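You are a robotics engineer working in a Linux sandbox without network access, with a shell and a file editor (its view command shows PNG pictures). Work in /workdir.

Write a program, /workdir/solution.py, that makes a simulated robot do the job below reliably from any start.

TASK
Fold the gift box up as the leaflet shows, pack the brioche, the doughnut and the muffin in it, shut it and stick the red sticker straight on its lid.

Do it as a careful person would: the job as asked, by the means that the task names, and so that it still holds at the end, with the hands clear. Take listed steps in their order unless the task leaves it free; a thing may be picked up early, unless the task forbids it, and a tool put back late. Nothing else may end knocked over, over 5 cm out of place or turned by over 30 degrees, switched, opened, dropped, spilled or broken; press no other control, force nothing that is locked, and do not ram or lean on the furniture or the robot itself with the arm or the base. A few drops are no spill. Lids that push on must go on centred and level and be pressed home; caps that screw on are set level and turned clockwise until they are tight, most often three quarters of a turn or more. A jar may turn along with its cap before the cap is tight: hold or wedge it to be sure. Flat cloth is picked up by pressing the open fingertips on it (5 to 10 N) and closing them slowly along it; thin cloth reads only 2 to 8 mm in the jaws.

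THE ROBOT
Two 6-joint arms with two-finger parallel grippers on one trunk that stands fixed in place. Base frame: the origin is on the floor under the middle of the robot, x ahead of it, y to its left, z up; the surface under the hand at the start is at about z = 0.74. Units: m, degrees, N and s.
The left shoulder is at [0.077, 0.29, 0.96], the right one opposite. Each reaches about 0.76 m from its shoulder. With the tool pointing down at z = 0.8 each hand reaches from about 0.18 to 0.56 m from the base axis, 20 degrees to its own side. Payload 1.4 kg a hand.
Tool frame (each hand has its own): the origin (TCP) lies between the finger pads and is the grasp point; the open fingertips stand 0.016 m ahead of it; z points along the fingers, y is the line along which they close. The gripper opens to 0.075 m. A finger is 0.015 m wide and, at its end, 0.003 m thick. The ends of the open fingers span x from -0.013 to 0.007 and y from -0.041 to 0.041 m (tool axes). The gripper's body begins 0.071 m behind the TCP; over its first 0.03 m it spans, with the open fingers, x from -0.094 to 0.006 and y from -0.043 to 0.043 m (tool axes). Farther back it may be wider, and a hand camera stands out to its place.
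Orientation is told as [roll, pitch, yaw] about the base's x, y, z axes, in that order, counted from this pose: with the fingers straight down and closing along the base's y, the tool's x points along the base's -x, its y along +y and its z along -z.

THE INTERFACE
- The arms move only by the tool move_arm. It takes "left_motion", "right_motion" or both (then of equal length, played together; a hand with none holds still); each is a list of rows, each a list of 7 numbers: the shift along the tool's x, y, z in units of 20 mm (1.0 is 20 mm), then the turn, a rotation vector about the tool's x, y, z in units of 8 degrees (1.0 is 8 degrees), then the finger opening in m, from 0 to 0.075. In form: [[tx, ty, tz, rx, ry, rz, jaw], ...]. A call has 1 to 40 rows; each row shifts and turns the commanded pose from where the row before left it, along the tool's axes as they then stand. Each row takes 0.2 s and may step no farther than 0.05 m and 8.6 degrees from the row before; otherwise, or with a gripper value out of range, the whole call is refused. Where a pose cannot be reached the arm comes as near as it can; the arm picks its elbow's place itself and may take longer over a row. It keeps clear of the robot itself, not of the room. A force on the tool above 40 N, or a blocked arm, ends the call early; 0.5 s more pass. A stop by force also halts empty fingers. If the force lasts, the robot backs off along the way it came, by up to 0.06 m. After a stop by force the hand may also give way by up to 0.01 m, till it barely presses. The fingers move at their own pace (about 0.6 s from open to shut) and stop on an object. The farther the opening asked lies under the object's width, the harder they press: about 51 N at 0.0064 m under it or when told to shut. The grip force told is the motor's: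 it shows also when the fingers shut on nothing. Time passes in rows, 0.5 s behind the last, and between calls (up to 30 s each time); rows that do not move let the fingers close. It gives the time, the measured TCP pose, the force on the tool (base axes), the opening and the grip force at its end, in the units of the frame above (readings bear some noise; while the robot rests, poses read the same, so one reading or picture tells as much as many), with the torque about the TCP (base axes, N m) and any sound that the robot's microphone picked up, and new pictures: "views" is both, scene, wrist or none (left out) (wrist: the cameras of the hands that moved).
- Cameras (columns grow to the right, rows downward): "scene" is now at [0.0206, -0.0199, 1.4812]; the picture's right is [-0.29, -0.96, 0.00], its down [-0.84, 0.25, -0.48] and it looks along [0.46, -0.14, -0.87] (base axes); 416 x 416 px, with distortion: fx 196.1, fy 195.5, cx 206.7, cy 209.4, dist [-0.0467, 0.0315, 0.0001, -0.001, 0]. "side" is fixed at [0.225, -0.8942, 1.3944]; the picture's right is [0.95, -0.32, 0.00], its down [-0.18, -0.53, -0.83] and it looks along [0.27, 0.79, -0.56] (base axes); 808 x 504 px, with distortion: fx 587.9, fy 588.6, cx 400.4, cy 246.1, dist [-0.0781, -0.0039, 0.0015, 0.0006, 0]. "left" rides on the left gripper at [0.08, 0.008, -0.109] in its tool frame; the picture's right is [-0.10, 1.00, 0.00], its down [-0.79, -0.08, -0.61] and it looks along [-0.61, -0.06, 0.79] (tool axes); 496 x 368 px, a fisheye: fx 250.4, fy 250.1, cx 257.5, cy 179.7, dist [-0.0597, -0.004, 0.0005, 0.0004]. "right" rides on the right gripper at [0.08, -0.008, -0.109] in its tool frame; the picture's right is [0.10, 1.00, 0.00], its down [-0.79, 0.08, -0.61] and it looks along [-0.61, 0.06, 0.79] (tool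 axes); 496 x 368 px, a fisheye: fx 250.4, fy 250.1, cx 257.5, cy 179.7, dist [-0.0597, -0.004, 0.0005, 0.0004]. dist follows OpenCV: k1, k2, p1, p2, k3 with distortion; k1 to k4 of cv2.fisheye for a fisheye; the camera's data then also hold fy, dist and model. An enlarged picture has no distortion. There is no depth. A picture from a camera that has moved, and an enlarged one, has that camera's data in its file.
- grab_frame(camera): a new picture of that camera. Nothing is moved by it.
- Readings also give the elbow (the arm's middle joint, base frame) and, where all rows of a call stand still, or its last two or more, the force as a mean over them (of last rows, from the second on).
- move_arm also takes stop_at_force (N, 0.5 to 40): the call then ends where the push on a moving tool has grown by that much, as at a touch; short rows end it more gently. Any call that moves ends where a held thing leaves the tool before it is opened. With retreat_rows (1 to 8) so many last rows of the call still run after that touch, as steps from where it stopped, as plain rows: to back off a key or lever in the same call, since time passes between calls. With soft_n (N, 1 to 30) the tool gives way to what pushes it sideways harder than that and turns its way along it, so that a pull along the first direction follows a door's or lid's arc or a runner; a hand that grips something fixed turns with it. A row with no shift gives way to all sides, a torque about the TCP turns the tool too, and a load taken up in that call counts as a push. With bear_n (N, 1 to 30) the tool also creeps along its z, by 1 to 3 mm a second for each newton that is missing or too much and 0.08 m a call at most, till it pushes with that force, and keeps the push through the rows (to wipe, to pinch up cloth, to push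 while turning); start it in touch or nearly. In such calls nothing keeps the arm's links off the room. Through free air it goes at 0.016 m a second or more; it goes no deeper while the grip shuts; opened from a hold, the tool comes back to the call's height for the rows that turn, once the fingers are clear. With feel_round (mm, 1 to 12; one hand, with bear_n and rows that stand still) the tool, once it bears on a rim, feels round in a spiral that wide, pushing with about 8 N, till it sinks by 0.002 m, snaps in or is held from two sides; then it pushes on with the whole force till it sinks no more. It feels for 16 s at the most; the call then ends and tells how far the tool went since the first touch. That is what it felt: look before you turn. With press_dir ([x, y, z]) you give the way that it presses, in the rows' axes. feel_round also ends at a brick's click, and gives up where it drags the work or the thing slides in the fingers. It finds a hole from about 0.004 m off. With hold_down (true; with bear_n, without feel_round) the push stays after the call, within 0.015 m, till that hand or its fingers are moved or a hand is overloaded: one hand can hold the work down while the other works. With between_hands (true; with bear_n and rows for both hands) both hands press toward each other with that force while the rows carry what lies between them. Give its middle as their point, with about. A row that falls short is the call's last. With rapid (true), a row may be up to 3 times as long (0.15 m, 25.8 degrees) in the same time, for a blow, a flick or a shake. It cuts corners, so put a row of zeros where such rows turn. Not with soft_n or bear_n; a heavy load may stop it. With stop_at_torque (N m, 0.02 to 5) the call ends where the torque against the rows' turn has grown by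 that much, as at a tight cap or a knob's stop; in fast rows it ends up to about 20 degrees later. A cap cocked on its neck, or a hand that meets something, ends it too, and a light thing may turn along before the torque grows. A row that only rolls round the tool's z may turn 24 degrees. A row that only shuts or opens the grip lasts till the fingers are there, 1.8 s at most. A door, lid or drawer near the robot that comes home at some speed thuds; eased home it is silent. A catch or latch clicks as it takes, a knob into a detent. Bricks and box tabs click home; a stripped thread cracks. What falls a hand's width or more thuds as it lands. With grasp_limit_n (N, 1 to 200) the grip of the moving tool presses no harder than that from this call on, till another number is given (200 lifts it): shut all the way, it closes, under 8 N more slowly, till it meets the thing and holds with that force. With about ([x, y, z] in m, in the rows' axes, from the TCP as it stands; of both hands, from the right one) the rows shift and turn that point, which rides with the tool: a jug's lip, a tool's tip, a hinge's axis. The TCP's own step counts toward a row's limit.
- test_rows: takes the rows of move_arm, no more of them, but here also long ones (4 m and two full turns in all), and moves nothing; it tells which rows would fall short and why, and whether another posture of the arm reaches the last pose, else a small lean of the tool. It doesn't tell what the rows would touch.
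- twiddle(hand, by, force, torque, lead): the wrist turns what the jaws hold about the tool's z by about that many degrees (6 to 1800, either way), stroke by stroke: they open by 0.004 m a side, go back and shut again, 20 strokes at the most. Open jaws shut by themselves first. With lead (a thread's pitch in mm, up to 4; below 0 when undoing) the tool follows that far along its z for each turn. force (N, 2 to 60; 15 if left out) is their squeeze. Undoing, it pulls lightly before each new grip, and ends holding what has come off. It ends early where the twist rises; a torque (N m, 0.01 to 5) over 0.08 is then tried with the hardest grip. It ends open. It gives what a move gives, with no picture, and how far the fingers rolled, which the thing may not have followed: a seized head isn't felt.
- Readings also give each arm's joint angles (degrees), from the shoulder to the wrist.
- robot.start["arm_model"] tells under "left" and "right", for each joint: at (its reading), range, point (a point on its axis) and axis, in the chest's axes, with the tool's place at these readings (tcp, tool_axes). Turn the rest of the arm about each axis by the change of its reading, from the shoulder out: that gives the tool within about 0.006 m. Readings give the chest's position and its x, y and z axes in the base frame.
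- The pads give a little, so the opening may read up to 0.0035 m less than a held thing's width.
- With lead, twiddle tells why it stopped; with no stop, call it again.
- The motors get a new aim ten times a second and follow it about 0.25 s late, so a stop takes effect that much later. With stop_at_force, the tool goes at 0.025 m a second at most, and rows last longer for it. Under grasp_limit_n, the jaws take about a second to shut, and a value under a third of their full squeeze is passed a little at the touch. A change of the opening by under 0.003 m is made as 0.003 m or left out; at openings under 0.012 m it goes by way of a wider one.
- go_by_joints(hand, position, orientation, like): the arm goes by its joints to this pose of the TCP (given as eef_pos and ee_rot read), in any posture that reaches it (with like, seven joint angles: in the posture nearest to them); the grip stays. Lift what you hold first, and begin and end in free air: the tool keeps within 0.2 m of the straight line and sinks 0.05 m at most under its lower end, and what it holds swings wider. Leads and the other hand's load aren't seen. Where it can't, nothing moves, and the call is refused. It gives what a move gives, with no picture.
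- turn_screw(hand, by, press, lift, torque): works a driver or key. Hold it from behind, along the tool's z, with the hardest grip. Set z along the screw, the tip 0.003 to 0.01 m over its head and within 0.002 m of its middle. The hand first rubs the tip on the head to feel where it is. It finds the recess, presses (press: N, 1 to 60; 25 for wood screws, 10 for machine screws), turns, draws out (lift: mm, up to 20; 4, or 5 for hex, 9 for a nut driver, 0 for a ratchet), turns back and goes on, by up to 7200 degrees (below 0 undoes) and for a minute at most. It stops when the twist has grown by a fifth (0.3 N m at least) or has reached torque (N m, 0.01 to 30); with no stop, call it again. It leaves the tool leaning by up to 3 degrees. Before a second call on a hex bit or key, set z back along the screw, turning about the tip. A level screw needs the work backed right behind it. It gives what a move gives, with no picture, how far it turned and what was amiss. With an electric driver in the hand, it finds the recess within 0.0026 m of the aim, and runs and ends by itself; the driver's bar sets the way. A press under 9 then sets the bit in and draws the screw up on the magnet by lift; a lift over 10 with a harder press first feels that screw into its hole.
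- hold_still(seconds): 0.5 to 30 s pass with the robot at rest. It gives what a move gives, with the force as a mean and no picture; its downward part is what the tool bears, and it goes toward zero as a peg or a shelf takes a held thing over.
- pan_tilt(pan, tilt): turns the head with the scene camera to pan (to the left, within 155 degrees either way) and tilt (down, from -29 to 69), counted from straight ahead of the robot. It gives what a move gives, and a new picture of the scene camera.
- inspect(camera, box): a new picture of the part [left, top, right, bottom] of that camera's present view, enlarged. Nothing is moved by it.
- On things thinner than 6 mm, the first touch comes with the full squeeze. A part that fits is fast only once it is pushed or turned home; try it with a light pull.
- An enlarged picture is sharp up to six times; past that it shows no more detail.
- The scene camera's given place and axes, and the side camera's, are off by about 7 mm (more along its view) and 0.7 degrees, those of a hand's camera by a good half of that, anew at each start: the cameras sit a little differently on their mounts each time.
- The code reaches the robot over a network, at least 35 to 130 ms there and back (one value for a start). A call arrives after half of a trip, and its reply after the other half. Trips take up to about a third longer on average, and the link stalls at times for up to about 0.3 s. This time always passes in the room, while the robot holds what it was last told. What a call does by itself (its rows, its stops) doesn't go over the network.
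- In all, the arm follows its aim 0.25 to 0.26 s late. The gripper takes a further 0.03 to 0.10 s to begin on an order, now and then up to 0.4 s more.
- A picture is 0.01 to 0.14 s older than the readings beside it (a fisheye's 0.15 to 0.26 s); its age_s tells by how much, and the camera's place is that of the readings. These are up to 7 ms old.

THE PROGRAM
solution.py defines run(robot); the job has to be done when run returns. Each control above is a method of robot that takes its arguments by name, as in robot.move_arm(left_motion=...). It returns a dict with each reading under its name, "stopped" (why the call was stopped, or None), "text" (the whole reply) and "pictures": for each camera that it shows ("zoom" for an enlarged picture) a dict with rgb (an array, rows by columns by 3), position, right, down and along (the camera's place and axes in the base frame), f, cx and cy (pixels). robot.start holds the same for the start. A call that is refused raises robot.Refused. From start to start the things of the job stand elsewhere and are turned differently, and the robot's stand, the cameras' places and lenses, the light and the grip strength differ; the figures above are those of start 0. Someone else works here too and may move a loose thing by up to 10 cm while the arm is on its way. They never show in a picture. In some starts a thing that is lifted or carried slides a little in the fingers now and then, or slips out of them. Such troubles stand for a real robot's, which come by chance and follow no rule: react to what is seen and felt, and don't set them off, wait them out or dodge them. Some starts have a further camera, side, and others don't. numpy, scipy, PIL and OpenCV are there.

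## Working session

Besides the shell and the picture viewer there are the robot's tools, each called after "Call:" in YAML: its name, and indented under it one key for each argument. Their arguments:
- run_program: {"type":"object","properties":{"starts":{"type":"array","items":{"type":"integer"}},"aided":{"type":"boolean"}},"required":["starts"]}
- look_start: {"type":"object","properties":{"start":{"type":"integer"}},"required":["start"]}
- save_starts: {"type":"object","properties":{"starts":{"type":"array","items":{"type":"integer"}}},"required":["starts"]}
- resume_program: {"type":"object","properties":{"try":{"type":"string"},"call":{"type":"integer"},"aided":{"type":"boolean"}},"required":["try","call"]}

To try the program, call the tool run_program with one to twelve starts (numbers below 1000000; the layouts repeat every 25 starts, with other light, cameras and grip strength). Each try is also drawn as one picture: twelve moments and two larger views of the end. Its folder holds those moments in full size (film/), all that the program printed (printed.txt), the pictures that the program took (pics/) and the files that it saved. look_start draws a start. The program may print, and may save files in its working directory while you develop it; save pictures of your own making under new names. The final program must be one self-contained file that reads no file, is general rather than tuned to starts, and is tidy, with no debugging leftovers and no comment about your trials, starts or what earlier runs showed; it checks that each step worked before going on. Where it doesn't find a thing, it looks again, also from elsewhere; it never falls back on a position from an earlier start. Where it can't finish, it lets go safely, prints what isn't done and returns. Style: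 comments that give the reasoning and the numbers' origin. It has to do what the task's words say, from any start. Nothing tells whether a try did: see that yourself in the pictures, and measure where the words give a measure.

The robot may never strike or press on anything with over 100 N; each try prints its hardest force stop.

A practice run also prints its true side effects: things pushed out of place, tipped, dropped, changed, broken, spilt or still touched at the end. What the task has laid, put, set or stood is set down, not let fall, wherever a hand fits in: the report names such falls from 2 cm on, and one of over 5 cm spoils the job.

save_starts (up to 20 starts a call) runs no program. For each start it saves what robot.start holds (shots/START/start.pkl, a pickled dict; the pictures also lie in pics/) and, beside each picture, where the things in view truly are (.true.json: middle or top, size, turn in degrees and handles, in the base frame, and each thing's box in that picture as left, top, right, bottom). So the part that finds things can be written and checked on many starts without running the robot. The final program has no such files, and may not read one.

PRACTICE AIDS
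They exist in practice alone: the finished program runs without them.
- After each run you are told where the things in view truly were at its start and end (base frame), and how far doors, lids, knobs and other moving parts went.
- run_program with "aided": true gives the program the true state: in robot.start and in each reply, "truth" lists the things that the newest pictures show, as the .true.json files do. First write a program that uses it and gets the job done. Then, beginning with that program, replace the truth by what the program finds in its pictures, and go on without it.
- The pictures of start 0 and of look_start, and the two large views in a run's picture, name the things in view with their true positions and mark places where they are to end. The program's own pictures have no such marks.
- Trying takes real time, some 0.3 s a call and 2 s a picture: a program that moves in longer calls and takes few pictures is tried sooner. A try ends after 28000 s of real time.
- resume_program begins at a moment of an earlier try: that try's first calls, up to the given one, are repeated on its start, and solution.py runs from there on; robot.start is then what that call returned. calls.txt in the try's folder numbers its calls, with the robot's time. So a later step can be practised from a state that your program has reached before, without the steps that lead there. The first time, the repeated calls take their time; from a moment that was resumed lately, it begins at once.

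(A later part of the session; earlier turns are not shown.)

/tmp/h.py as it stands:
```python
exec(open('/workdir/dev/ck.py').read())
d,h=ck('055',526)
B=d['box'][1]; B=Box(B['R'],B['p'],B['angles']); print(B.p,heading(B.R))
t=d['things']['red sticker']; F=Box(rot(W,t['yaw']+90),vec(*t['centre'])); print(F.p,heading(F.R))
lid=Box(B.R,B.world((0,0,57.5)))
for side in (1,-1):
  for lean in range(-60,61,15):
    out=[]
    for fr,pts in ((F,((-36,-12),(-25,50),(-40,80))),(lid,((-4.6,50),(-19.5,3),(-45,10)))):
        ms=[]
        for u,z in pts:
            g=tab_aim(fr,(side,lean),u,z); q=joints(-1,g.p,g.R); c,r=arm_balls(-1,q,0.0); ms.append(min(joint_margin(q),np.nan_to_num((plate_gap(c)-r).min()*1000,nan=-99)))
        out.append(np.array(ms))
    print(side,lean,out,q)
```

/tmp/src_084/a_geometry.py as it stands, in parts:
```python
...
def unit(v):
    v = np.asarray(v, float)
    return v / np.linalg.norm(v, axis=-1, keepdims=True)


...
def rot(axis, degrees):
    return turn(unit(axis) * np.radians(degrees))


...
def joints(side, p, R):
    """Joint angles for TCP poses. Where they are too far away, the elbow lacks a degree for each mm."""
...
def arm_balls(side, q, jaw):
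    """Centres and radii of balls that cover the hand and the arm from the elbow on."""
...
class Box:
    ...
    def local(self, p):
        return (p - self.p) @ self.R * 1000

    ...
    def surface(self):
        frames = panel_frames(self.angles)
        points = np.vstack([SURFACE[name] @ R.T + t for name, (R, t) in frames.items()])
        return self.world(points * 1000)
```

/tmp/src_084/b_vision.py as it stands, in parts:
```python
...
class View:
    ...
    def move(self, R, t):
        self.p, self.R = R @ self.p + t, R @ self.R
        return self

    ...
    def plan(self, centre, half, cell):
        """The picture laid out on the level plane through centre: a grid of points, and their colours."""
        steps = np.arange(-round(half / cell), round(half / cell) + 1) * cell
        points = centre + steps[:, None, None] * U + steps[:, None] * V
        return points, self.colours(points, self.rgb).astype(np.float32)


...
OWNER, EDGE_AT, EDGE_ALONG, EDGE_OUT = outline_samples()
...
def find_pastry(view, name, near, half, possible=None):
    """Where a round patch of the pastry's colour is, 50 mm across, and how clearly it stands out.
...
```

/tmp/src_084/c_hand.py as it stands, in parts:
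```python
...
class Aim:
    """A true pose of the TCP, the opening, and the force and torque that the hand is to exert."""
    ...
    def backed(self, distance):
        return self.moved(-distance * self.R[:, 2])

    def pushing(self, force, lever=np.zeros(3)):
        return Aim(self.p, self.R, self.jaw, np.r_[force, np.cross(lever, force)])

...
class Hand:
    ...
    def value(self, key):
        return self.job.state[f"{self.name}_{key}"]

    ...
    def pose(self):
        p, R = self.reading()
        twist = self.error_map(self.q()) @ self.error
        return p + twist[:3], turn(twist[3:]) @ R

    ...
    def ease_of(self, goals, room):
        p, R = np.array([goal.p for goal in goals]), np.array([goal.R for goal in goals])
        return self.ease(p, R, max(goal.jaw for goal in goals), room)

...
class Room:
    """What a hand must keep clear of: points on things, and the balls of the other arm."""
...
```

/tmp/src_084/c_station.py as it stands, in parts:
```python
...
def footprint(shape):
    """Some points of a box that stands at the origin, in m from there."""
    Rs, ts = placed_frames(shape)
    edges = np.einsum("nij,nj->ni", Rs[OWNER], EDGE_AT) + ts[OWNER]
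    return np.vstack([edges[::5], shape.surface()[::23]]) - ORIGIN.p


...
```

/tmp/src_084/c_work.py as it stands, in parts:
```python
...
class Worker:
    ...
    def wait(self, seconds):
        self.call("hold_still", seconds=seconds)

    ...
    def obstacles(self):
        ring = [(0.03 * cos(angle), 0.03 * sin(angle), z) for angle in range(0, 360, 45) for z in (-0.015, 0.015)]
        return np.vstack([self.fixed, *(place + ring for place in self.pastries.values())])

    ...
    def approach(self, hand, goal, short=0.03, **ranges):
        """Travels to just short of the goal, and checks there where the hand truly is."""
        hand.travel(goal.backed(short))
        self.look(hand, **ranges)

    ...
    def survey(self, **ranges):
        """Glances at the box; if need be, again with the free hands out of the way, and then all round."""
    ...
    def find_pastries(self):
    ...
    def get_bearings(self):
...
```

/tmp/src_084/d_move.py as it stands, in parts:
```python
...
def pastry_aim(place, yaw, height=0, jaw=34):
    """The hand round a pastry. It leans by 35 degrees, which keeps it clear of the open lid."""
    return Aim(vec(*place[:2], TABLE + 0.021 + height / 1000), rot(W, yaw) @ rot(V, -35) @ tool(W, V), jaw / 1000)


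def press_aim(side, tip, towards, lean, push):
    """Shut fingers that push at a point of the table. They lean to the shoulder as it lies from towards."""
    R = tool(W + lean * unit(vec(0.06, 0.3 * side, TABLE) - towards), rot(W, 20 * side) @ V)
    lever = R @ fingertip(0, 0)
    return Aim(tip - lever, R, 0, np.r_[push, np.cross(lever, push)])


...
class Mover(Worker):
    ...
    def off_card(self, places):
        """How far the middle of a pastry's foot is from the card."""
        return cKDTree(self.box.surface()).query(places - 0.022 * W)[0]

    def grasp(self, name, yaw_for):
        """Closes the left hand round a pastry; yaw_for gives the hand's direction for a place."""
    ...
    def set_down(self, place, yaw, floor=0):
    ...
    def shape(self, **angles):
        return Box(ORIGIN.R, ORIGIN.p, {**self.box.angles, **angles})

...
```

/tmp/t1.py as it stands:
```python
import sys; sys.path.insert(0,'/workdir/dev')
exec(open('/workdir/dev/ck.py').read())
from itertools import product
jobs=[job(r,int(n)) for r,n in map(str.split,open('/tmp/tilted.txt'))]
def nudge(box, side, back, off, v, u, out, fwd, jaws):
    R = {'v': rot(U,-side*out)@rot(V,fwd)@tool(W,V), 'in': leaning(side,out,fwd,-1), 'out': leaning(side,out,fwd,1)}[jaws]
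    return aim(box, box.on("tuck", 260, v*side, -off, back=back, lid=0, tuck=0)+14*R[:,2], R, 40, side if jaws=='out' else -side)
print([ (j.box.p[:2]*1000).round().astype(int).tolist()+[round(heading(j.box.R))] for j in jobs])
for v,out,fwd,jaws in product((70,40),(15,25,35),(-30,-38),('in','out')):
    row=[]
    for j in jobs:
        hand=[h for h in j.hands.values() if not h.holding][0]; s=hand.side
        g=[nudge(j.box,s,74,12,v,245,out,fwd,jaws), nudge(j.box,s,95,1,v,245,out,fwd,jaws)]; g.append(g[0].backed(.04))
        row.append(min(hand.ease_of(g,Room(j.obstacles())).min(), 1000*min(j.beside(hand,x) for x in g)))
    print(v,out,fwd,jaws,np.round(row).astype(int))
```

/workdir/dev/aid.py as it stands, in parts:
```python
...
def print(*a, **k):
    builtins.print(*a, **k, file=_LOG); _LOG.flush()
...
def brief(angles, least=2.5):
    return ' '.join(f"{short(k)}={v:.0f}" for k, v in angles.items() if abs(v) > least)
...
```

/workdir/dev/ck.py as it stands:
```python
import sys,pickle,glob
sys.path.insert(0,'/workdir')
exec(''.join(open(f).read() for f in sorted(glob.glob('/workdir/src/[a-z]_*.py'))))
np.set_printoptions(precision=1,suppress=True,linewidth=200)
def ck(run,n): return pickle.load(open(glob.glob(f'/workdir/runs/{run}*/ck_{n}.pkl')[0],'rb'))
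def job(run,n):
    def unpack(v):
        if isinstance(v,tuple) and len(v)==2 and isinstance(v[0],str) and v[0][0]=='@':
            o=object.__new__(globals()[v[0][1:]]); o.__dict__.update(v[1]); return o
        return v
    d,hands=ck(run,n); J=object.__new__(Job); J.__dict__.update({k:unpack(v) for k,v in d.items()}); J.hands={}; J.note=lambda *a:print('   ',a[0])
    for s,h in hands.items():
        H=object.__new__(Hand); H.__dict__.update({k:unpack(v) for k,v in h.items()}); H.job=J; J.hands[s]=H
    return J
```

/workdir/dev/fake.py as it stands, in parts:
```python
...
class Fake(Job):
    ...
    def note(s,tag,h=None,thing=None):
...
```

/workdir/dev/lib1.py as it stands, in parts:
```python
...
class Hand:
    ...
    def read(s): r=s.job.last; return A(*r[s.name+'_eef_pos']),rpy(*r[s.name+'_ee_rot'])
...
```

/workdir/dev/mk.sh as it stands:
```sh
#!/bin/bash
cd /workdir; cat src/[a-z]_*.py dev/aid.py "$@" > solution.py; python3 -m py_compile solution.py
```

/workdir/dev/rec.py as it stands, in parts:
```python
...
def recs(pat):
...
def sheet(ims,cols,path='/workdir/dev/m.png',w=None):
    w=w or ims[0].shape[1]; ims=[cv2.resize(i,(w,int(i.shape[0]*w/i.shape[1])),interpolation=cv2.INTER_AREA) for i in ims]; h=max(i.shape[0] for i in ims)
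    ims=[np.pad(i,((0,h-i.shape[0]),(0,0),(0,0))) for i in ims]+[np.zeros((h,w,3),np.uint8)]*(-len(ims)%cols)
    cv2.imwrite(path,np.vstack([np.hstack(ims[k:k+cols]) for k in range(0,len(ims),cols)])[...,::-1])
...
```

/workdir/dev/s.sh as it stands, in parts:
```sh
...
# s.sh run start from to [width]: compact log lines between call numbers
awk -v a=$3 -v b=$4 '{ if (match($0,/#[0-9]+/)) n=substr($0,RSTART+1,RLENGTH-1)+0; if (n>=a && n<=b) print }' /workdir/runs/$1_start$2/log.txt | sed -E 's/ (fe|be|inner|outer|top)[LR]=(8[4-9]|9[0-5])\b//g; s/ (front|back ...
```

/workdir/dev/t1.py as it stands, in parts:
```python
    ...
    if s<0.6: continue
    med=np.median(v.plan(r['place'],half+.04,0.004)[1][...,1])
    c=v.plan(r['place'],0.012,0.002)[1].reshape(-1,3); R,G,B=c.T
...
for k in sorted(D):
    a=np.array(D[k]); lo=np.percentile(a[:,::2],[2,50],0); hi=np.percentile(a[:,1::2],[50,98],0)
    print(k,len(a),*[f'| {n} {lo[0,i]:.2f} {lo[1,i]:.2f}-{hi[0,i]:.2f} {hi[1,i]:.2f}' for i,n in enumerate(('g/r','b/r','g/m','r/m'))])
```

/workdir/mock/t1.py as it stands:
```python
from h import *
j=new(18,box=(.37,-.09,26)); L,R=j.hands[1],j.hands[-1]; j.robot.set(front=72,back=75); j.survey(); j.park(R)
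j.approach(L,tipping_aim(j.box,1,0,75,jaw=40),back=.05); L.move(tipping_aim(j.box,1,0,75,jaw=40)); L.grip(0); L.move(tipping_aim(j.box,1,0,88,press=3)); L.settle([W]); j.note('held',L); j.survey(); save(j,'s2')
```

```bash
cd /workdir; python3 - <<'E'
s=open('dev/t1.py').read()
s=s.replace("med=np.median(v.plan(r['place'],half+.04,0.004)[1][...,1])","c=v.plan(r['place'],half+.04,0.004)[1]; med=np.median(c[...,1][c[...,2]<0.85*c[...,1]])")
s=s.replace("np.percentile(a","np.nanpercentile(a")
open('dev/t1.py','w').write(s)
E
python3 -W ignore dev/t1.py
```

```text
('brioche', 'hand') 46 | g/r 0.51 0.55-0.60 0.65 | b/r 0.03 0.07-0.24 0.30 | g/m 0.31 0.69-0.88 1.30 | r/m 0.57 1.18-1.47 2.31
('brioche', 'head') 79 | g/r 0.54 0.57-0.62 0.66 | b/r 0.08 0.12-0.26 0.29 | g/m 0.67 0.74-0.95 1.11 | r/m 1.12 1.31-1.57 1.83
('brioche', 'headB') 22 | g/r 0.50 0.56-0.60 0.63 | b/r 0.07 0.09-0.23 0.27 | g/m 0.56 0.84-0.99 1.03 | r/m 1.10 1.46-1.66 1.73
('doughnut', 'hand') 33 | g/r 0.86 0.90-0.95 1.01 | b/r 0.61 0.70-0.81 0.88 | g/m 0.84 1.33-1.56 2.18 | r/m 0.90 1.41-1.69 2.40
('doughnut', 'head') 102 | g/r 0.86 0.95-0.98 1.04 | b/r 0.64 0.79-0.86 0.95 | g/m 1.17 2.10-2.36 2.53 | r/m 1.48 2.19-2.43 2.64
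('doughnut', 'headB') 18 | g/r 0.88 0.95-0.99 1.02 | b/r 0.69 0.80-0.88 0.93 | g/m 1.71 2.02-2.28 2.45 | r/m 1.92 2.11-2.35 2.55
('muffin', 'hand') 24 | g/r 0.53 0.57-0.68 0.75 | b/r 0.28 0.34-0.51 0.60 | g/m 0.14 0.23-0.34 0.46 | r/m 0.25 0.38-0.50 0.64
('muffin', 'head') 114 | g/r 0.53 0.61-0.70 0.75 | b/r 0.37 0.40-0.56 0.61 | g/m 0.36 0.41-0.57 0.94 | r/m 0.57 0.66-0.83 1.68
('muffin', 'headB') 10 | g/r 0.60 0.63-0.72 0.76 | b/r 0.39 0.43-0.58 0.62 | g/m 0.37 0.40-0.58 0.60 | r/m 0.58 0.62-0.81 0.85
('wood', 'hand') 66 | g/r 0.77 0.79-0.81 0.87 | b/r 0.48 0.54-0.57 0.62 | g/m 0.67 0.84-0.95 1.16 | r/m 0.84 1.05-1.16 1.47
```

```bash
cd /workdir; cat > dev/t2.py <<'E'
exec(open('/workdir/dev/rec.py').read())
ims=[]
for r in recs('08[2-4]_'):
    v=r['view']
    if r['kind'] not in ('brioche','doughnut') or v.p[2]>1.3 or not np.isfinite(r['place']).all(): continue
    p,s=find_pastry(v,r['kind'],r['place'],0.02)
    if s<0.6: continue
    c=v.plan(r['place'],.15,0.002)[1]; t=c[...,2]<0.85*c[...,1]; med=np.median(c[...,1][t])
    R,G,B=v.plan(r['place'],0.012,0.002)[1].reshape(-1,3).T
    x=np.percentile(G/med,15) if r['kind']=='doughnut' else np.percentile(R/med,15)
    if x<(1.15 if r['kind']=='doughnut' else 0.85):
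        print(r['run'],r['count'],r['kind'],round(x,2),med); ims.append(np.hstack([c,c*t[...,None]]).astype(np.uint8))
sheet(ims[:12],4)
E
python3 -W ignore dev/t2.py
```

```text
084_start30 224 doughnut 1.14 101.0
084_start31 60 brioche 0.8 91.0
084_start31 484 doughnut 1.13 91.0
084_start32 423 doughnut 0.81 108.0
084_start33 160 doughnut 0.88 105.0
084_start36 424 brioche 0.8 99.0
084_start36 430 brioche 0.76 97.0
084_start36 454 brioche 0.82 95.0
084_start36 460 brioche 0.71 96.0
084_start36 489 doughnut 1.03 94.0
084_start37 57 doughnut 0.94 115.0
084_start38 423 brioche 0.85 106.0
084_start38 427 brioche 0.58 96.0
084_start49 1026 brioche 0.79 82.0
084_start49 1032 brioche 0.54 80.0
084_start49 1054 doughnut 1.08 85.0
084_start49 1060 doughnut 0.85 81.0
```

View /workdir/dev/m.png

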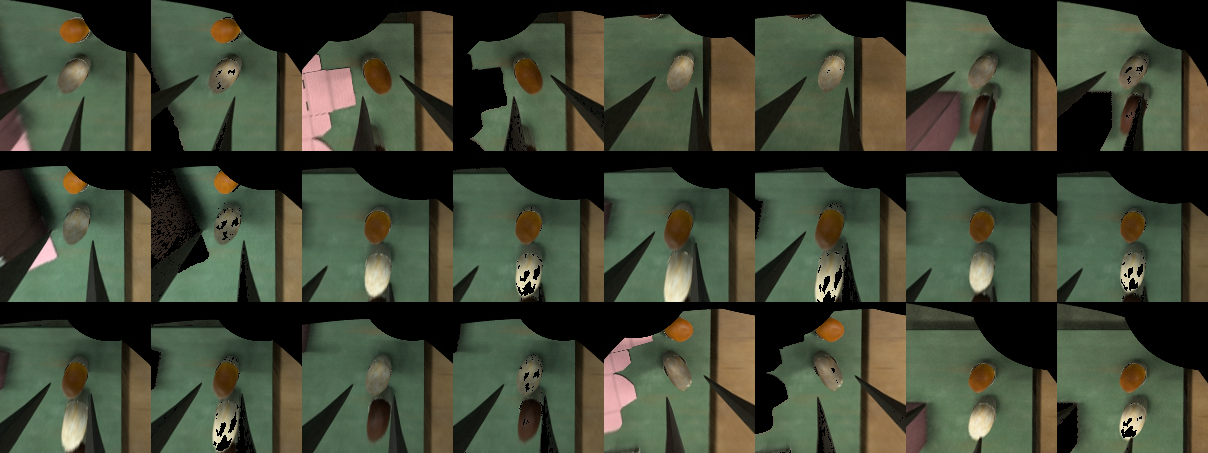

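```bash
cd /workdir; for d in runs/0[6-8]*; do if [ -f $d/log.txt ] && grep -q " pulled" $d/log.txt; then echo "$d $(grep -c ' pulled' $d/log.txt)"; fi; done | tr '\n' ';'; echo; grep -E " (pull|pulled|taken|put) " runs/084_start49/log.txt | sed -E 's/ +/ /g; s/^#([0-9]+) [0-9]+s/\1/; s/ box\[.*\|//; s/ yaw-?[0-9]+$//' | cut -c1-130 | head -44
```

```text
runs/073_start22 6;runs/073_start23 4;runs/073_start24 5;runs/073_start9 2;runs/075_start22 3;runs/084_start49 18;
28 pull brioche yaw 45 way [-42.4 42.4 0. ] pin [79. 61. 0.8] 78 
44 taken brioche 45 5 err[0 1 -1] w=33.0 F[-1 1 1] brioch inhand[1 1 -7] onbox[-42 205 18] tNone 
47 pulled 12 err[-2 3 -2] w=29.1 F[-1 2 0] brioch inhand[37 -38 -20] onbox[-50 210 16] tNone 
50 put err[2 -2 1] w=33.9 F[0 0 1] brioch inhand[35 -34 -6] onbox[-49 209 16] tNone 
57 pull brioche yaw 45 way [-35.4 35.4 0. ] pin [79. 61. 0.8] 78 
73 taken brioche 45 5 err[1 0 1] w=33.6 F[0 0 0] brioch inhand[3 1 -11] onbox[-48 208 16] tNone 
76 pulled 12 err[1 0 1] w=29.4 F[0 -1 1] brioch inhand[35 -32 -23] onbox[-48 211 16] tNone 
80 put err[1 1 1] w=33.6 F[2 -1 0] brioch inhand[36 -35 -6] onbox[-46 210 16] tNone 
87 pull brioche yaw 45 way [-31.8 31.8 0. ] pin [79. 61. 0.8] 78 
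103 taken brioche 45 5 err[1 2 -2] w=31.9 F[0 0 0] brioch inhand[3 0 -8] onbox[-45 210 16] tNone 
106 pulled 0 err[21 -12 5] w=28.3 F[3 -2 0] brioch inhand[6 -4 -15] onbox[-55 221 16] tNone 
112 put err[17 -6 5] w=34.7 F[2 -2 3] brioch inhand[10 -9 -14] onbox[-56 223 12] tNone 
119 pull brioche yaw 45 way [-28.3 28.3 0. ] pin [37. 97. 0.8] 78 
131 taken brioche 45 5 err[-1 2 -3] w=34.7 F[-1 0 0] brioch inhand[3 -1 -7] onbox[-50 216 16] tNone 
134 pulled 22 err[15 -15 2] w=28.3 F[2 -2 -2] brioch inhand[5 -6 -13] onbox[-58 221 37] tNone 
140 put err[9 0 5] w=34.4 F[-2 0 6] brioch inhand[13 -14 -18] onbox[-54 229 8] tNone 
147 pull brioche yaw 30 way [-20. 34.6 0. ] pin [73. 37. 0.8] 79 
159 taken brioche 30 5 err[0 0 -2] w=32.5 F[-1 -1 0] brioch inhand[3 -2 -8] onbox[-51 221 16] tNone 
162 pulled 0 err[17 -19 5] w=28.8 F[1 -3 -1] brioch inhand[0 -9 -12] onbox[-57 228 19] tNone 
168 put err[10 0 6] w=33.9 F[1 0 5] brioch inhand[5 -27 -17] onbox[-57 230 10] tNone 
175 pull brioche yaw 30 way [-17.5 30.3 0. ] pin [79. 19. 0.8] 78 
191 taken brioche 30 5 err[-1 -1 -2] w=33.3 F[1 -1 -1] brioch inhand[7 1 -10] onbox[-52 224 14] tNone 
194 pulled 12 err[7 -4 2] w=29.4 F[0 -1 0] brioch inhand[14 -17 -29] onbox[-55 232 11] tNone 
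200 put err[8 1 6] w=33.6 F[-2 0 7] brioch inhand[14 -20 -20] onbox[-53 234 7] tNone 
207 pull brioche yaw 30 way [-17.5 30.3 0. ] pin [79. 19. 0.8] 78 
220 taken brioche 30 5 err[0 -1 -1] w=34.7 F[-1 0 0] brioch inhand[6 0 -10] onbox[-52 224 15] tNone 
223 pulled 0 err[14 -15 4] w=28.3 F[2 -2 0] brioch inhand[7 -6 -18] onbox[-55 232 12] tNone 
229 put err[9 1 7] w=34.4 F[-1 0 6] brioch inhand[12 -19 -20] onbox[-55 235 8] tNone 
240 pull brioche yaw 45 way [-24.7 24.7 0. ] pin [37. 97. 0.8] 78 
255 taken brioche 45 5 err[1 0 0] w=32.5 F[0 -1 1] brioch inhand[2 0 -10] onbox[-53 223 16] tNone 
258 pulled 12 err[3 0 3] w=28.6 F[-1 -1 0] brioch inhand[22 -22 -28] onbox[-56 226 13] tNone 
263 put err[1 2 1] w=33.3 F[0 1 5] brioch inhand[24 -23 -13] onbox[-56 227 9] tNone 
270 pull brioche yaw 45 way [-24.7 24.7 0. ] pin [37. 97. 0.8] 79 
286 taken brioche 45 5 err[1 -1 -1] w=32.5 F[-1 1 0] brioch inhand[3 1 -9] onbox[-53 221 16] tNone 
289 pulled 12 err[2 0 2] w=28.3 F[0 0 0] brioch inhand[23 -21 -27] onbox[-56 224 13] tNone 
293 put err[1 2 1] w=34.2 F[-1 1 4] brioch inhand[25 -22 -13] onbox[-56 225 9] tNone 
300 pull brioche yaw 45 way [-24.7 24.7 0. ] pin [37. 97. 0.8] 79 
317 taken brioche 45 5 err[0 0 -1] w=33.3 F[0 0 0] brioch inhand[5 2 -9] onbox[-56 222 16] tNone 
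320 pulled 0 err[15 -8 4] w=29.7 F[0 -1 1] brioch inhand[7 -3 -19] onbox[-64 231 11] tNone 
326 put err[11 -1 5] w=33.9 F[-2 -1 6] brioch inhand[13 -7 -18] onbox[-63 235 8] tNone 
333 pull brioche yaw 45 way [-21.2 21.2 0. ] pin [37. 97. 0.8] 79 
349 taken brioche 45 5 err[2 -1 0] w=33.0 F[0 0 -1] brioch inhand[2 -1 -11] onbox[-59 224 15] tNone 
352 pulled 22 err[1 -1 0] w=29.1 F[0 2 0] brioch inhand[11 -15 -36] onbox[-72 231 12] tNone 
358 put err[8 1 4] w=34.2 F[0 0 6] brioch inhand[9 -14 -16] onbox[-67 232 9] tNone 
```

```bash
cd /workdir; f(){ grep -E " (pull|pulled) |Trying" $1 | sed -E 's/ +/ /g; s/^#([0-9]+) [0-9]+s/\1/; s/ box\[.*\|//; s/ tNone.*//; s/pin.*//; s/ way / /' | paste - - | cut -c1-150; }; for r in 073_start24 073_start22 073_start23 073_start9 075_start22; do echo $r; f runs/$r/log.txt; done; f runs/084_start49/log.txt | tail -7; cat dev/x1.py | head -20; grep -l -i -E "cling|pull_free" dev/*.py
```

```text
073_start24
24 pull doughnut yaw -60 [39. 22.5 0. ] 	37 pulled err[-1 -3 0] w=34.0 F[-6 -3 1] doughn inhand[-20 0 -14] onbox[61 234 12]
44 pull doughnut yaw -60 [34.6 20. 0. ] 	59 pulled err[5 0 1] w=33.4 F[2 1 0] doughn inhand[-1 4 -13] onbox[84 245 14]
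66 pull brioche yaw 45 [-42.4 42.4 0. ] 	80 pulled err[11 -4 3] w=34.6 F[3 -4 0] brioch inhand[13 -21 -17] onbox[-63 219 12]
87 pull brioche yaw 45 [-31.8 31.8 0. ] 	101 pulled err[11 -6 2] w=32.7 F[2 -4 2] brioch inhand[19 -6 -17] onbox[-62 228 11]
108 pull brioche yaw 45 [-28.3 28.3 0. ] 	123 pulled err[9 -6 1] w=33.3 F[4 -5 1] brioch inhand[13 -4 -15] onbox[-60 227 12]
073_start22
24 pull brioche yaw -15 [11.6 43.5 0. ] 	38 pulled err[3 -5 2] w=32.8 F[0 -4 4] brioch inhand[-8 -19 -17] onbox[23 246 11]
45 pull brioche yaw 0 [ 0. 40. 0.] 	60 pulled err[3 -4 2] w=32.5 F[1 -4 2] brioch inhand[-2 -10 -17] onbox[22 247 11]
67 pull brioche yaw 0 [ 0. 40. 0.] 	80 pulled err[2 -8 2] w=33.0 F[0 -6 3] brioch inhand[2 -17 -17] onbox[26 245 11]
87 pull brioche yaw -45 [35.4 35.4 0. ] 	103 pulled err[-11 -11 0] w=32.8 F[-5 -5 4] brioch inhand[-12 -12 -15] onbox[35 244 11]
110 pull brioche yaw -60 [47.6 27.5 0. ] 	126 pulled err[-16 -4 -1] w=32.8 F[-7 -2 5] brioch inhand[-9 -19 -16] onbox[44 238 9]
133 pull brioche yaw -60 [43.3 25. 0. ] 	149 pulled err[-12 -8 0] w=32.6 F[-4 -4 3] brioch inhand[-20 -9 -16] onbox[40 241 10]
073_start23
24 pull doughnut yaw -60 [34.6 20. 0. ] 	38 pulled err[5 8 0] w=33.2 F[1 3 0] doughn inhand[-8 -2 -13] onbox[144 -176 13]
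45 pull doughnut yaw -60 [30.3 17.5 0. ] 	59 pulled err[6 9 -1] w=32.9 F[2 5 2] doughn inhand[-8 -1 -12] onbox[146 -176 13]
66 pull doughnut yaw -60 [30.3 17.5 0. ] 	84 pulled err[-3 -4 1] w=32.2 F[-1 -1 0] doughn inhand[0 3 -12] onbox[134 -199 15]
91 pull brioche yaw -45 [63.6 63.6 0. ] 	105 pulled err[-4 -5 1] w=33.8 F[1 1 0] brioch inhand[0 2 -11] onbox[204 -198 16]
073_start9
24 pull muffin yaw -30 [22.5 39. 0. ] 	42 pulled err[2 2 2] w=32.9 F[2 -2 2] muffin inhand[-11 -15 -16] onbox[-98 178 12]
49 pull muffin yaw -30 [15. 26. 0.] 	60 pulled err[1 2 1] w=33.2 F[0 -1 1] muffin inhand[1 -7 -11] onbox[-99 193 16]
075_start22
24 pull brioche yaw -15 [11.6 43.5 0. ] 	38 pulled 12 err[-3 -10 -3] w=29.8 F[0 -1 0] brioch inhand[-6 -14 -21] onbox[19 246 14]
51 pull brioche yaw 0 [ 0. 35. 0.] 	64 pulled 12 err[-1 -11 -2] w=28.4 F[1 -2 -2] brioch inhand[4 -10 -21] onbox[19 248 15]
77 pull brioche yaw -15 [ 9.1 33.8 0. ] 	90 pulled 0 err[-3 -15 0] w=28.4 F[-1 -2 1] brioch inhand[-3 -10 -12] onbox[21 245 14]
415 pulled 12 err[-6 -5 -5] w=28.8 F[0 -1 0] doughn inhand[-23 5 -20] onbox[56 234 13]	428 pull doughnut yaw -75 [38.6 10.4 0. ] 
447 pulled 0 err[-22 -11 -5] w=28.6 F[-2 0 1] doughn inhand[-7 1 -7] onbox[57 230 14]	Trying to raise the front wall: a pastry clings to the blank.
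464 pull doughnut yaw -75 [33.8 9.1 0. ] 	480 pulled 12 err[-4 -4 -5] w=29.4 F[0 -1 1] doughn inhand[-24 3 -21] onbox[57 236 12]
493 pull doughnut yaw -75 [33.8 9.1 0. ] 	510 pulled 12 err[1 -2 -2] w=28.6 F[1 1 -1] doughn inhand[-32 2 -23] onbox[54 237 13]
523 pull doughnut yaw -75 [33.8 9.1 0. ] 	542 pulled 0 err[-17 -8 -6] w=29.4 F[-1 -1 2] doughn inhand[-6 3 -7] onbox[63 234 13]
553 pull doughnut yaw -75 [33.8 9.1 0. ] 	569 pulled 22 err[-4 0 -9] w=29.1 F[0 0 0] doughn inhand[-3 1 -12] onbox[81 245 27]
Trying to shut the lid: an arm stopped: right hand out of reach, approached as far as the arm can: row 1 (row 1: joint 4 at its end (1 is at the shoul
def experiment(j, L, R):
    j.restore('075_start5', 120); j.state = j.robot.start
    print(j.state['text'][:900])
    for k in range(4):
        r = j.call('grab_frame', camera='right')
        print([x for x in r.keys()][:30] if k == 0 else '')
        print('clock', r.get('clock'), r.get('right_eef_pos'), r.get('right_joint angles'), r['pictures']['right']['position'] )
        cv2.imwrite(f'g{k}.png', r['pictures']['right']['rgb'][..., ::-1])
        j.wait(0.5); print(j.state['right_eef_pos'], j.state['right_joint angles'])
```

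```bash
cd /workdir; cat > dev/x2.py <<'E'
def experiment(j, L, R):
    import os
    start = int(re.findall(r'start(\d+)', os.getcwd())[-1]); variant = (start - 1000) // 25
    grip, lift, force, twist, rock, shake = [(30, 0, 5, 14, 0, 0), (22, 22, 3, 14, 0, 0), (22, 50, 2, 14, 0, 0), (22, 8, 2, 55, 0, 0), (22, 15, 2, 0, 22, 0), (18, 30, 4, 0, 0, 6)][variant]
    print('variant', variant, grip, lift, force, twist, rock, shake)
    j.get_bearings(); j.survey(); j.find_pastries()
    for name in [n for n in ('brioche', 'doughnut', 'muffin') if j.off_card(j.pastries[n]) < 0.02]:
        self = j
        hand, other, place = self.hands[1], self.hands[-1], self.pastries.pop(name)
        room, ways = Room(self.obstacles()), []
        self.pastries[name] = place
        for yaw, sign in product(range(-90, 46, 15), (1, -1)):
            line = place + sign * np.arange(0, 0.11, 0.005)[:, None] * (rot(W, yaw) @ V)
            free = (self.off_card(line) > 0.04) & (line[:, 1] < self.left_edge - 0.035) & (line[:, 0] > self.edge + 0.035)
            margin = hand.ease_of([pastry_aim(p, yaw, 5, 70) for p in (place, line[free.argmax()])], room).min()
            ways.append((min(margin, 8) - free.argmax() - 99 * (not free.any()), yaw, line[free.argmax()] - place))
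        _, yaw, way = max(ways, key=itemgetter(0))
        start = pastry_aim(place, yaw, 5, 72)
        room = Room(self.obstacles(), arm_balls(1, joints(1, start.p, start.R), start.jaw))
        spots = self.box.surface()[::7]
        spots = spots[cKDTree(footprint(self.shape())[:len(OWNER) // 5]).query(self.box.local(spots) / 1000)[0] > 0.014]
        margins = other.ease_of([press_aim(-1, spot, spot, 0.4, 0 * W) for spot in spots], room)
        spot = spots[np.argmax(np.minimum(margins, 15) - 100 * np.abs(np.cross(spots - place, rot(W, yaw) @ V)[:, 2]) - 40 * np.linalg.norm(spots - place, axis=1))]
        self.note(f"pull {name} yaw {yaw} way {way * 1000} pin {self.box.local(spot)} {margins.max():.0f}")
        pin = press_aim(-1, spot, spot, 0.4, -15 * W)
        self.approach(other, pin.backed(0), 0.025)
        other.move(pin.backed(0.006), pin.backed(0), pin, step=0.01)
        self.grasp(name, lambda place: yaw)
        place, _, high = hand.laden
        hand.grip(grip, 5)
        d = unit(way); side = np.cross(W, d)
        def at(p, tw=0, rk=0, dz=0, f=0):
            a = pastry_aim(p, yaw + tw, high + lift + dz, grip)
            return Aim(a.p, rot(side, rk) @ a.R, a.jaw).pushing(f * d)
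        hand.move(at(place), step=0.006)
        def log(tag):
            self.note(f"{tag} gf={hand.value('grasp_force')} " + brief({k: v for k, v in self.true.items() if 'left' in k or k in ('lid', 'tuck')}), hand, name)
        log('lifted')
        for k in range(8):
            gone = (hand.pose()[0] - place) @ d
            if gone > np.linalg.norm(way) + 0.005: break
            p = place + d * max(gone, 0)
            try:
                if shake: hand.move(*[at(p, dz=s * shake, f=force) for s in (1, -1) * 5], at(p, f=force), step=0.03)
                else: hand.move(*[at(p, s * twist, s * rock, f=force) for s in (1, -1, 1, -1, 0)], step=0.006)
            except Trouble as why: print(why); break
            log(f'c{k} {(hand.pose()[0] - place) @ d * 1000:.0f}')
        p = place + d * ((hand.pose()[0] - place) @ d)
        hand.grip(34, 4); self.set_down(p, yaw, -high + 3); self.wait(2)
        log('END')
        other.move(pin.backed(0), pin.backed(0.04), step=0.015)
        self.find_pastries(); self.survey()
        print('off', {n: round(j.off_card(p) * 1000) for n, p in j.pastries.items()})
E
dev/mk.sh dev/x2.py
```

```text
(no output)
```

Call:
run_program:
  starts: [1022,1047,1072,1097,1122,1147,1024,1049,1074,1099,1124,1149]
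  aided: true

```text
start 1022: the program ran to its end; ended at 95 s after 62 calls; force stops 0; side effects: none; picture: runs/085_start1022/film.png
truly, at the start (base frame, m): gift box middle [0.377, 0.016, 0.741], turned -90.0 degrees; brioche middle [0.395, 0.245, 0.757]; gift box inside top [0.381, 0.016, 0.742], turned -90.0 degrees; doughnut middle [0.486, 0.246, 0.758]; muffin middle [0.575, 0.242, 0.758]; red sticker middle [0.497, -0.392, 0.815], turned -74.0 degrees; gift box left wall top middle [0.376, 0.19, 0.741], turned to 0.0 degrees (shut 90.0, open 0.0); gift box left inner wall middle [0.376, 0.22, 0.741], turned to 0.0 degrees (shut 90.0, open 0.0); gift box left outer wall middle [0.376, 0.16, 0.741], turned to 0.0 degrees (shut 90.0, open 0.0); gift box left front ear middle [0.298, 0.152, 0.741], turned to -0.0 degrees (shut 90.0, open 0.0); gift box left back ear middle [0.454, 0.152, 0.741], turned to 0.0 degrees (shut 90.0, open 0.0); gift box front wall middle [0.297, 0.015, 0.741], turned to -0.0 degrees (shut 90.0, open 0.0); gift box left lid wing middle [0.536, 0.145, 0.741], turned to 0.0 degrees (shut 90.0, open 0.0); gift box back wall middle [0.457, 0.016, 0.741], turned to -0.0 degrees (shut 90.0, open 0.0); label feeder middle [0.543, -0.379, 0.777], turned -74.0 degrees; gift box right inner wall middle [0.378, -0.188, 0.741], turned to 0.0 degrees (shut 90.0, open 0.0)
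truly, at the end (base frame, m): gift box middle [0.379, 0.049, 0.741], turned -93.0 degrees; brioche middle [0.411, 0.274, 0.761]; gift box inside top [0.383, 0.048, 0.742], turned -93.0 degrees; doughnut middle [0.486, 0.246, 0.758]; muffin middle [0.575, 0.242, 0.758]; red sticker middle [0.497, -0.392, 0.815], turned -74.0 degrees; gift box left inner wall middle [0.388, 0.252, 0.744], turned to 3.2 degrees (shut 90.0, open 0.0); gift box left wall top middle [0.387, 0.223, 0.741], turned to 3.0 degrees (shut 90.0, open 0.0); label feeder middle [0.543, -0.379, 0.777], turned -74.0 degrees; gift box left front ear middle [0.307, 0.188, 0.741], turned to 0.0 degrees (shut 90.0, open 0.0); gift box left outer wall middle [0.386, 0.193, 0.741], turned to -0.0 degrees (shut 90.0, open 0.0); gift box right inner wall middle [0.37, -0.155, 0.741], turned to 0.0 degrees (shut 90.0, open 0.0); cocoa bun packet middle [0.455, -0.69, 0.819], turned -90.0 degrees; gift box left back ear middle [0.464, 0.181, 0.741], turned to 0.0 degrees (shut 90.0, open 0.0); gift box right wall top middle [0.371, -0.125, 0.741], turned to 0.0 degrees (shut 90.0, open 0.0); green label clip middle [0.36, -0.745, 0.777], turned -90.0 degrees
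truly, parts that move: gift box left wall top turns from 90 (shut) to 0 (open) degrees: 0 at the start, 0 to 3 on the way, 3 at the end; gift box left inner wall turns from 90 (shut) to 0 (open) degrees: 0 at the start, -1 to 3.3 on the way, 3.2 at the end; gift box left outer wall turns from 90 (shut) to 0 (open) degrees: 0 at the start, 0 to 0 on the way, -0 at the end; gift box left front ear turns from 90 (shut) to 0 (open) degrees: -0 at the start, -0 to -0 on the way, 0 at the end; gift box left back ear turns from 90 (shut) to 0 (open) degrees: 0 at the start, 0 to 0 on the way, 0 at the end; gift box front wall turns from 90 (shut) to 0 (open) degrees: -0 at the start, -0 to -0 on the way, 0 at the end; gift box left lid wing turns from 90 (shut) to 0 (open) degrees: 0 at the start, 0 to 0 on the way, 0 at the end; gift box back wall turns from 90 (shut) to 0 (open) degrees: -0 at the start, -0 to -0 on the way, -0 at the end

start 1047: the program ran to its end; ended at 98 s after 64 calls; force stops 0; side effects: none; picture: runs/085_start1047/film.png
truly, at the start (base frame, m): gift box middle [0.377, 0.016, 0.741], turned -90.0 degrees; brioche middle [0.395, 0.245, 0.757]; gift box inside top [0.381, 0.016, 0.742], turned -90.0 degrees; doughnut middle [0.486, 0.246, 0.758]; muffin middle [0.575, 0.242, 0.758]; red sticker middle [0.497, -0.392, 0.815], turned -74.0 degrees; gift box left front ear middle [0.298, 0.151, 0.741], turned to -0.0 degrees (shut 90.0, open 0.0); gift box left outer wall middle [0.376, 0.16, 0.741], turned to 0.0 degrees (shut 90.0, open 0.0); gift box left wall top middle [0.376, 0.19, 0.741], turned to 0.0 degrees (shut 90.0, open 0.0); gift box left inner wall middle [0.376, 0.22, 0.741], turned to 0.0 degrees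 (shut 90.0, open 0.0); gift box front wall middle [0.297, 0.015, 0.741], turned to -0.0 degrees (shut 90.0, open 0.0); label feeder middle [0.543, -0.379, 0.777], turned -74.0 degrees; gift box left back ear middle [0.455, 0.152, 0.741], turned to 0.0 degrees (shut 90.0, open 0.0); cocoa bun packet middle [0.455, -0.69, 0.819], turned -90.0 degrees; gift box right inner wall middle [0.378, -0.188, 0.741], turned to 0.0 degrees (shut 90.0, open 0.0); gift box back wall middle [0.457, 0.016, 0.741], turned to -0.0 degrees (shut 90.0, open 0.0)
truly, at the end (base frame, m): gift box middle [0.377, 0.016, 0.741], turned -90.0 degrees; brioche middle [0.395, 0.245, 0.759]; gift box inside top [0.381, 0.016, 0.742], turned -90.0 degrees; doughnut middle [0.486, 0.246, 0.758]; muffin middle [0.575, 0.242, 0.758]; red sticker middle [0.497, -0.392, 0.815], turned -74.0 degrees; gift box left inner wall middle [0.376, 0.22, 0.742], turned to 0.5 degrees (shut 90.0, open 0.0); label feeder middle [0.543, -0.379, 0.777], turned -74.0 degrees; gift box right inner wall middle [0.377, -0.188, 0.741], turned to 0.0 degrees (shut 90.0, open 0.0); gift box left wall top middle [0.376, 0.191, 0.741], turned to 0.6 degrees (shut 90.0, open 0.0); gift box right wall top middle [0.377, -0.158, 0.741], turned to 0.0 degrees (shut 90.0, open 0.0); gift box left front ear middle [0.298, 0.152, 0.741], turned to 0.0 degrees (shut 90.0, open 0.0); gift box left outer wall middle [0.376, 0.16, 0.741], turned to 0.0 degrees (shut 90.0, open 0.0); cocoa bun packet middle [0.455, -0.69, 0.819], turned -90.0 degrees; gift box right front ear middle [0.299, -0.12, 0.741], turned to 0.0 degrees (shut 90.0, open 0.0); gift box right outer wall middle [0.377, -0.128, 0.741], turned to 0.0 degrees (shut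 90.0, open 0.0)
truly, parts that move: gift box left front ear turns from 90 (shut) to 0 (open) degrees: -0 at the start, -0 to -0 on the way, 0 at the end; gift box left outer wall turns from 90 (shut) to 0 (open) degrees: 0 at the start, 0 to 0 on the way, 0 at the end; gift box left wall top turns from 90 (shut) to 0 (open) degrees: 0 at the start, 0 to 8.2 on the way, 0.6 at the end; gift box left inner wall turns from 90 (shut) to 0 (open) degrees: 0 at the start, 0 to 6.1 on the way, 0.5 at the end; gift box front wall turns from 90 (shut) to 0 (open) degrees: -0 at the start, -0 to -0 on the way, 0 at the end; gift box left back ear turns from 90 (shut) to 0 (open) degrees: 0 at the start, 0 to 0 on the way, 0 at the end; gift box right inner wall turns from 90 (shut) to 0 (open) degrees: 0 at the start, 0 to 0 on the way, 0 at the end; gift box back wall turns from 90 (shut) to 0 (open) degrees: -0 at the start, -0 to -0 on the way, -0 at the end

start 1072: the program ran to its end; ended at 100 s after 61 calls; force stops 0; side effects: none; picture: runs/085_start1072/film.png
truly, at the start (base frame, m): gift box middle [0.377, 0.016, 0.741], turned -90.0 degrees; brioche middle [0.395, 0.245, 0.757]; gift box inside top [0.381, 0.016, 0.742], turned -90.0 degrees; doughnut middle [0.486, 0.246, 0.758]; muffin middle [0.575, 0.242, 0.758]; red sticker middle [0.497, -0.392, 0.815], turned -74.0 degrees; gift box left wall top middle [0.376, 0.19, 0.741], turned to 0.0 degrees (shut 90.0, open 0.0); gift box left inner wall middle [0.376, 0.22, 0.741], turned to 0.0 degrees (shut 90.0, open 0.0); gift box left outer wall middle [0.376, 0.16, 0.741], turned to 0.0 degrees (shut 90.0, open 0.0); gift box left front ear middle [0.298, 0.151, 0.741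], turned to -0.0 degrees (shut 90.0, open 0.0); gift box left back ear middle [0.455, 0.152, 0.741], turned to 0.0 degrees (shut 90.0, open 0.0); gift box front wall middle [0.297, 0.015, 0.741], turned to -0.0 degrees (shut 90.0, open 0.0); gift box left lid wing middle [0.536, 0.145, 0.741], turned to 0.0 degrees (shut 90.0, open 0.0); gift box back wall middle [0.457, 0.016, 0.741], turned to -0.0 degrees (shut 90.0, open 0.0); gift box lid middle [0.536, 0.016, 0.741], turned to -0.0 degrees (shut 90.0, open 0.0); label feeder middle [0.543, -0.379, 0.777], turned -74.0 degrees
truly, at the end (base frame, m): gift box middle [0.377, 0.016, 0.741], turned -90.0 degrees; brioche middle [0.395, 0.24, 0.759]; gift box inside top [0.381, 0.016, 0.742], turned -90.0 degrees; doughnut middle [0.486, 0.246, 0.758]; muffin middle [0.575, 0.242, 0.758]; red sticker middle [0.497, -0.392, 0.815], turned -74.0 degrees; gift box left inner wall middle [0.376, 0.22, 0.741], turned to -0.3 degrees (shut 90.0, open 0.0); label feeder middle [0.543, -0.379, 0.777], turned -74.0 degrees; gift box left wall top middle [0.376, 0.19, 0.741], turned to 0.3 degrees (shut 90.0, open 0.0); gift box right inner wall middle [0.378, -0.188, 0.741], turned to 0.0 degrees (shut 90.0, open 0.0); gift box left front ear middle [0.298, 0.152, 0.741], turned to 0.0 degrees (shut 90.0, open 0.0); gift box left outer wall middle [0.376, 0.16, 0.741], turned to 0.0 degrees (shut 90.0, open 0.0); gift box right wall top middle [0.377, -0.158, 0.741], turned to 0.0 degrees (shut 90.0, open 0.0); cocoa bun packet middle [0.455, -0.69, 0.819], turned -90.0 degrees; gift box right front ear middle [0.299, -0.12, 0.741], turned to 0.0 degrees (shut 90.0, open 0.0); gift box right outer wall middle [0.377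, -0.128, 0.741], turned to 0.0 degrees (shut 90.0, open 0.0)
truly, parts that move: gift box left wall top turns from 90 (shut) to 0 (open) degrees: 0 at the start, 0 to 11.5 on the way, 0.3 at the end; gift box left inner wall turns from 90 (shut) to 0 (open) degrees: 0 at the start, -0.4 to 10.4 on the way, -0.3 at the end; gift box left outer wall turns from 90 (shut) to 0 (open) degrees: 0 at the start, 0 to 0 on the way, 0 at the end; gift box left front ear turns from 90 (shut) to 0 (open) degrees: -0 at the start, -0 to -0 on the way, 0 at the end; gift box left back ear turns from 90 (shut) to 0 (open) degrees: 0 at the start, 0 to 0 on the way, 0 at the end; gift box front wall turns from 90 (shut) to 0 (open) degrees: -0 at the start, -0 to -0 on the way, 0 at the end; gift box left lid wing turns from 90 (shut) to 0 (open) degrees: 0 at the start, 0 to 0 on the way, 0 at the end; gift box back wall turns from 90 (shut) to 0 (open) degrees: -0 at the start, -0 to -0 on the way, -0 at the end

start 1097: the program ran to its end; ended at 170 s after 74 calls; force stops 0; side effects: none; picture: runs/085_start1097/film.png
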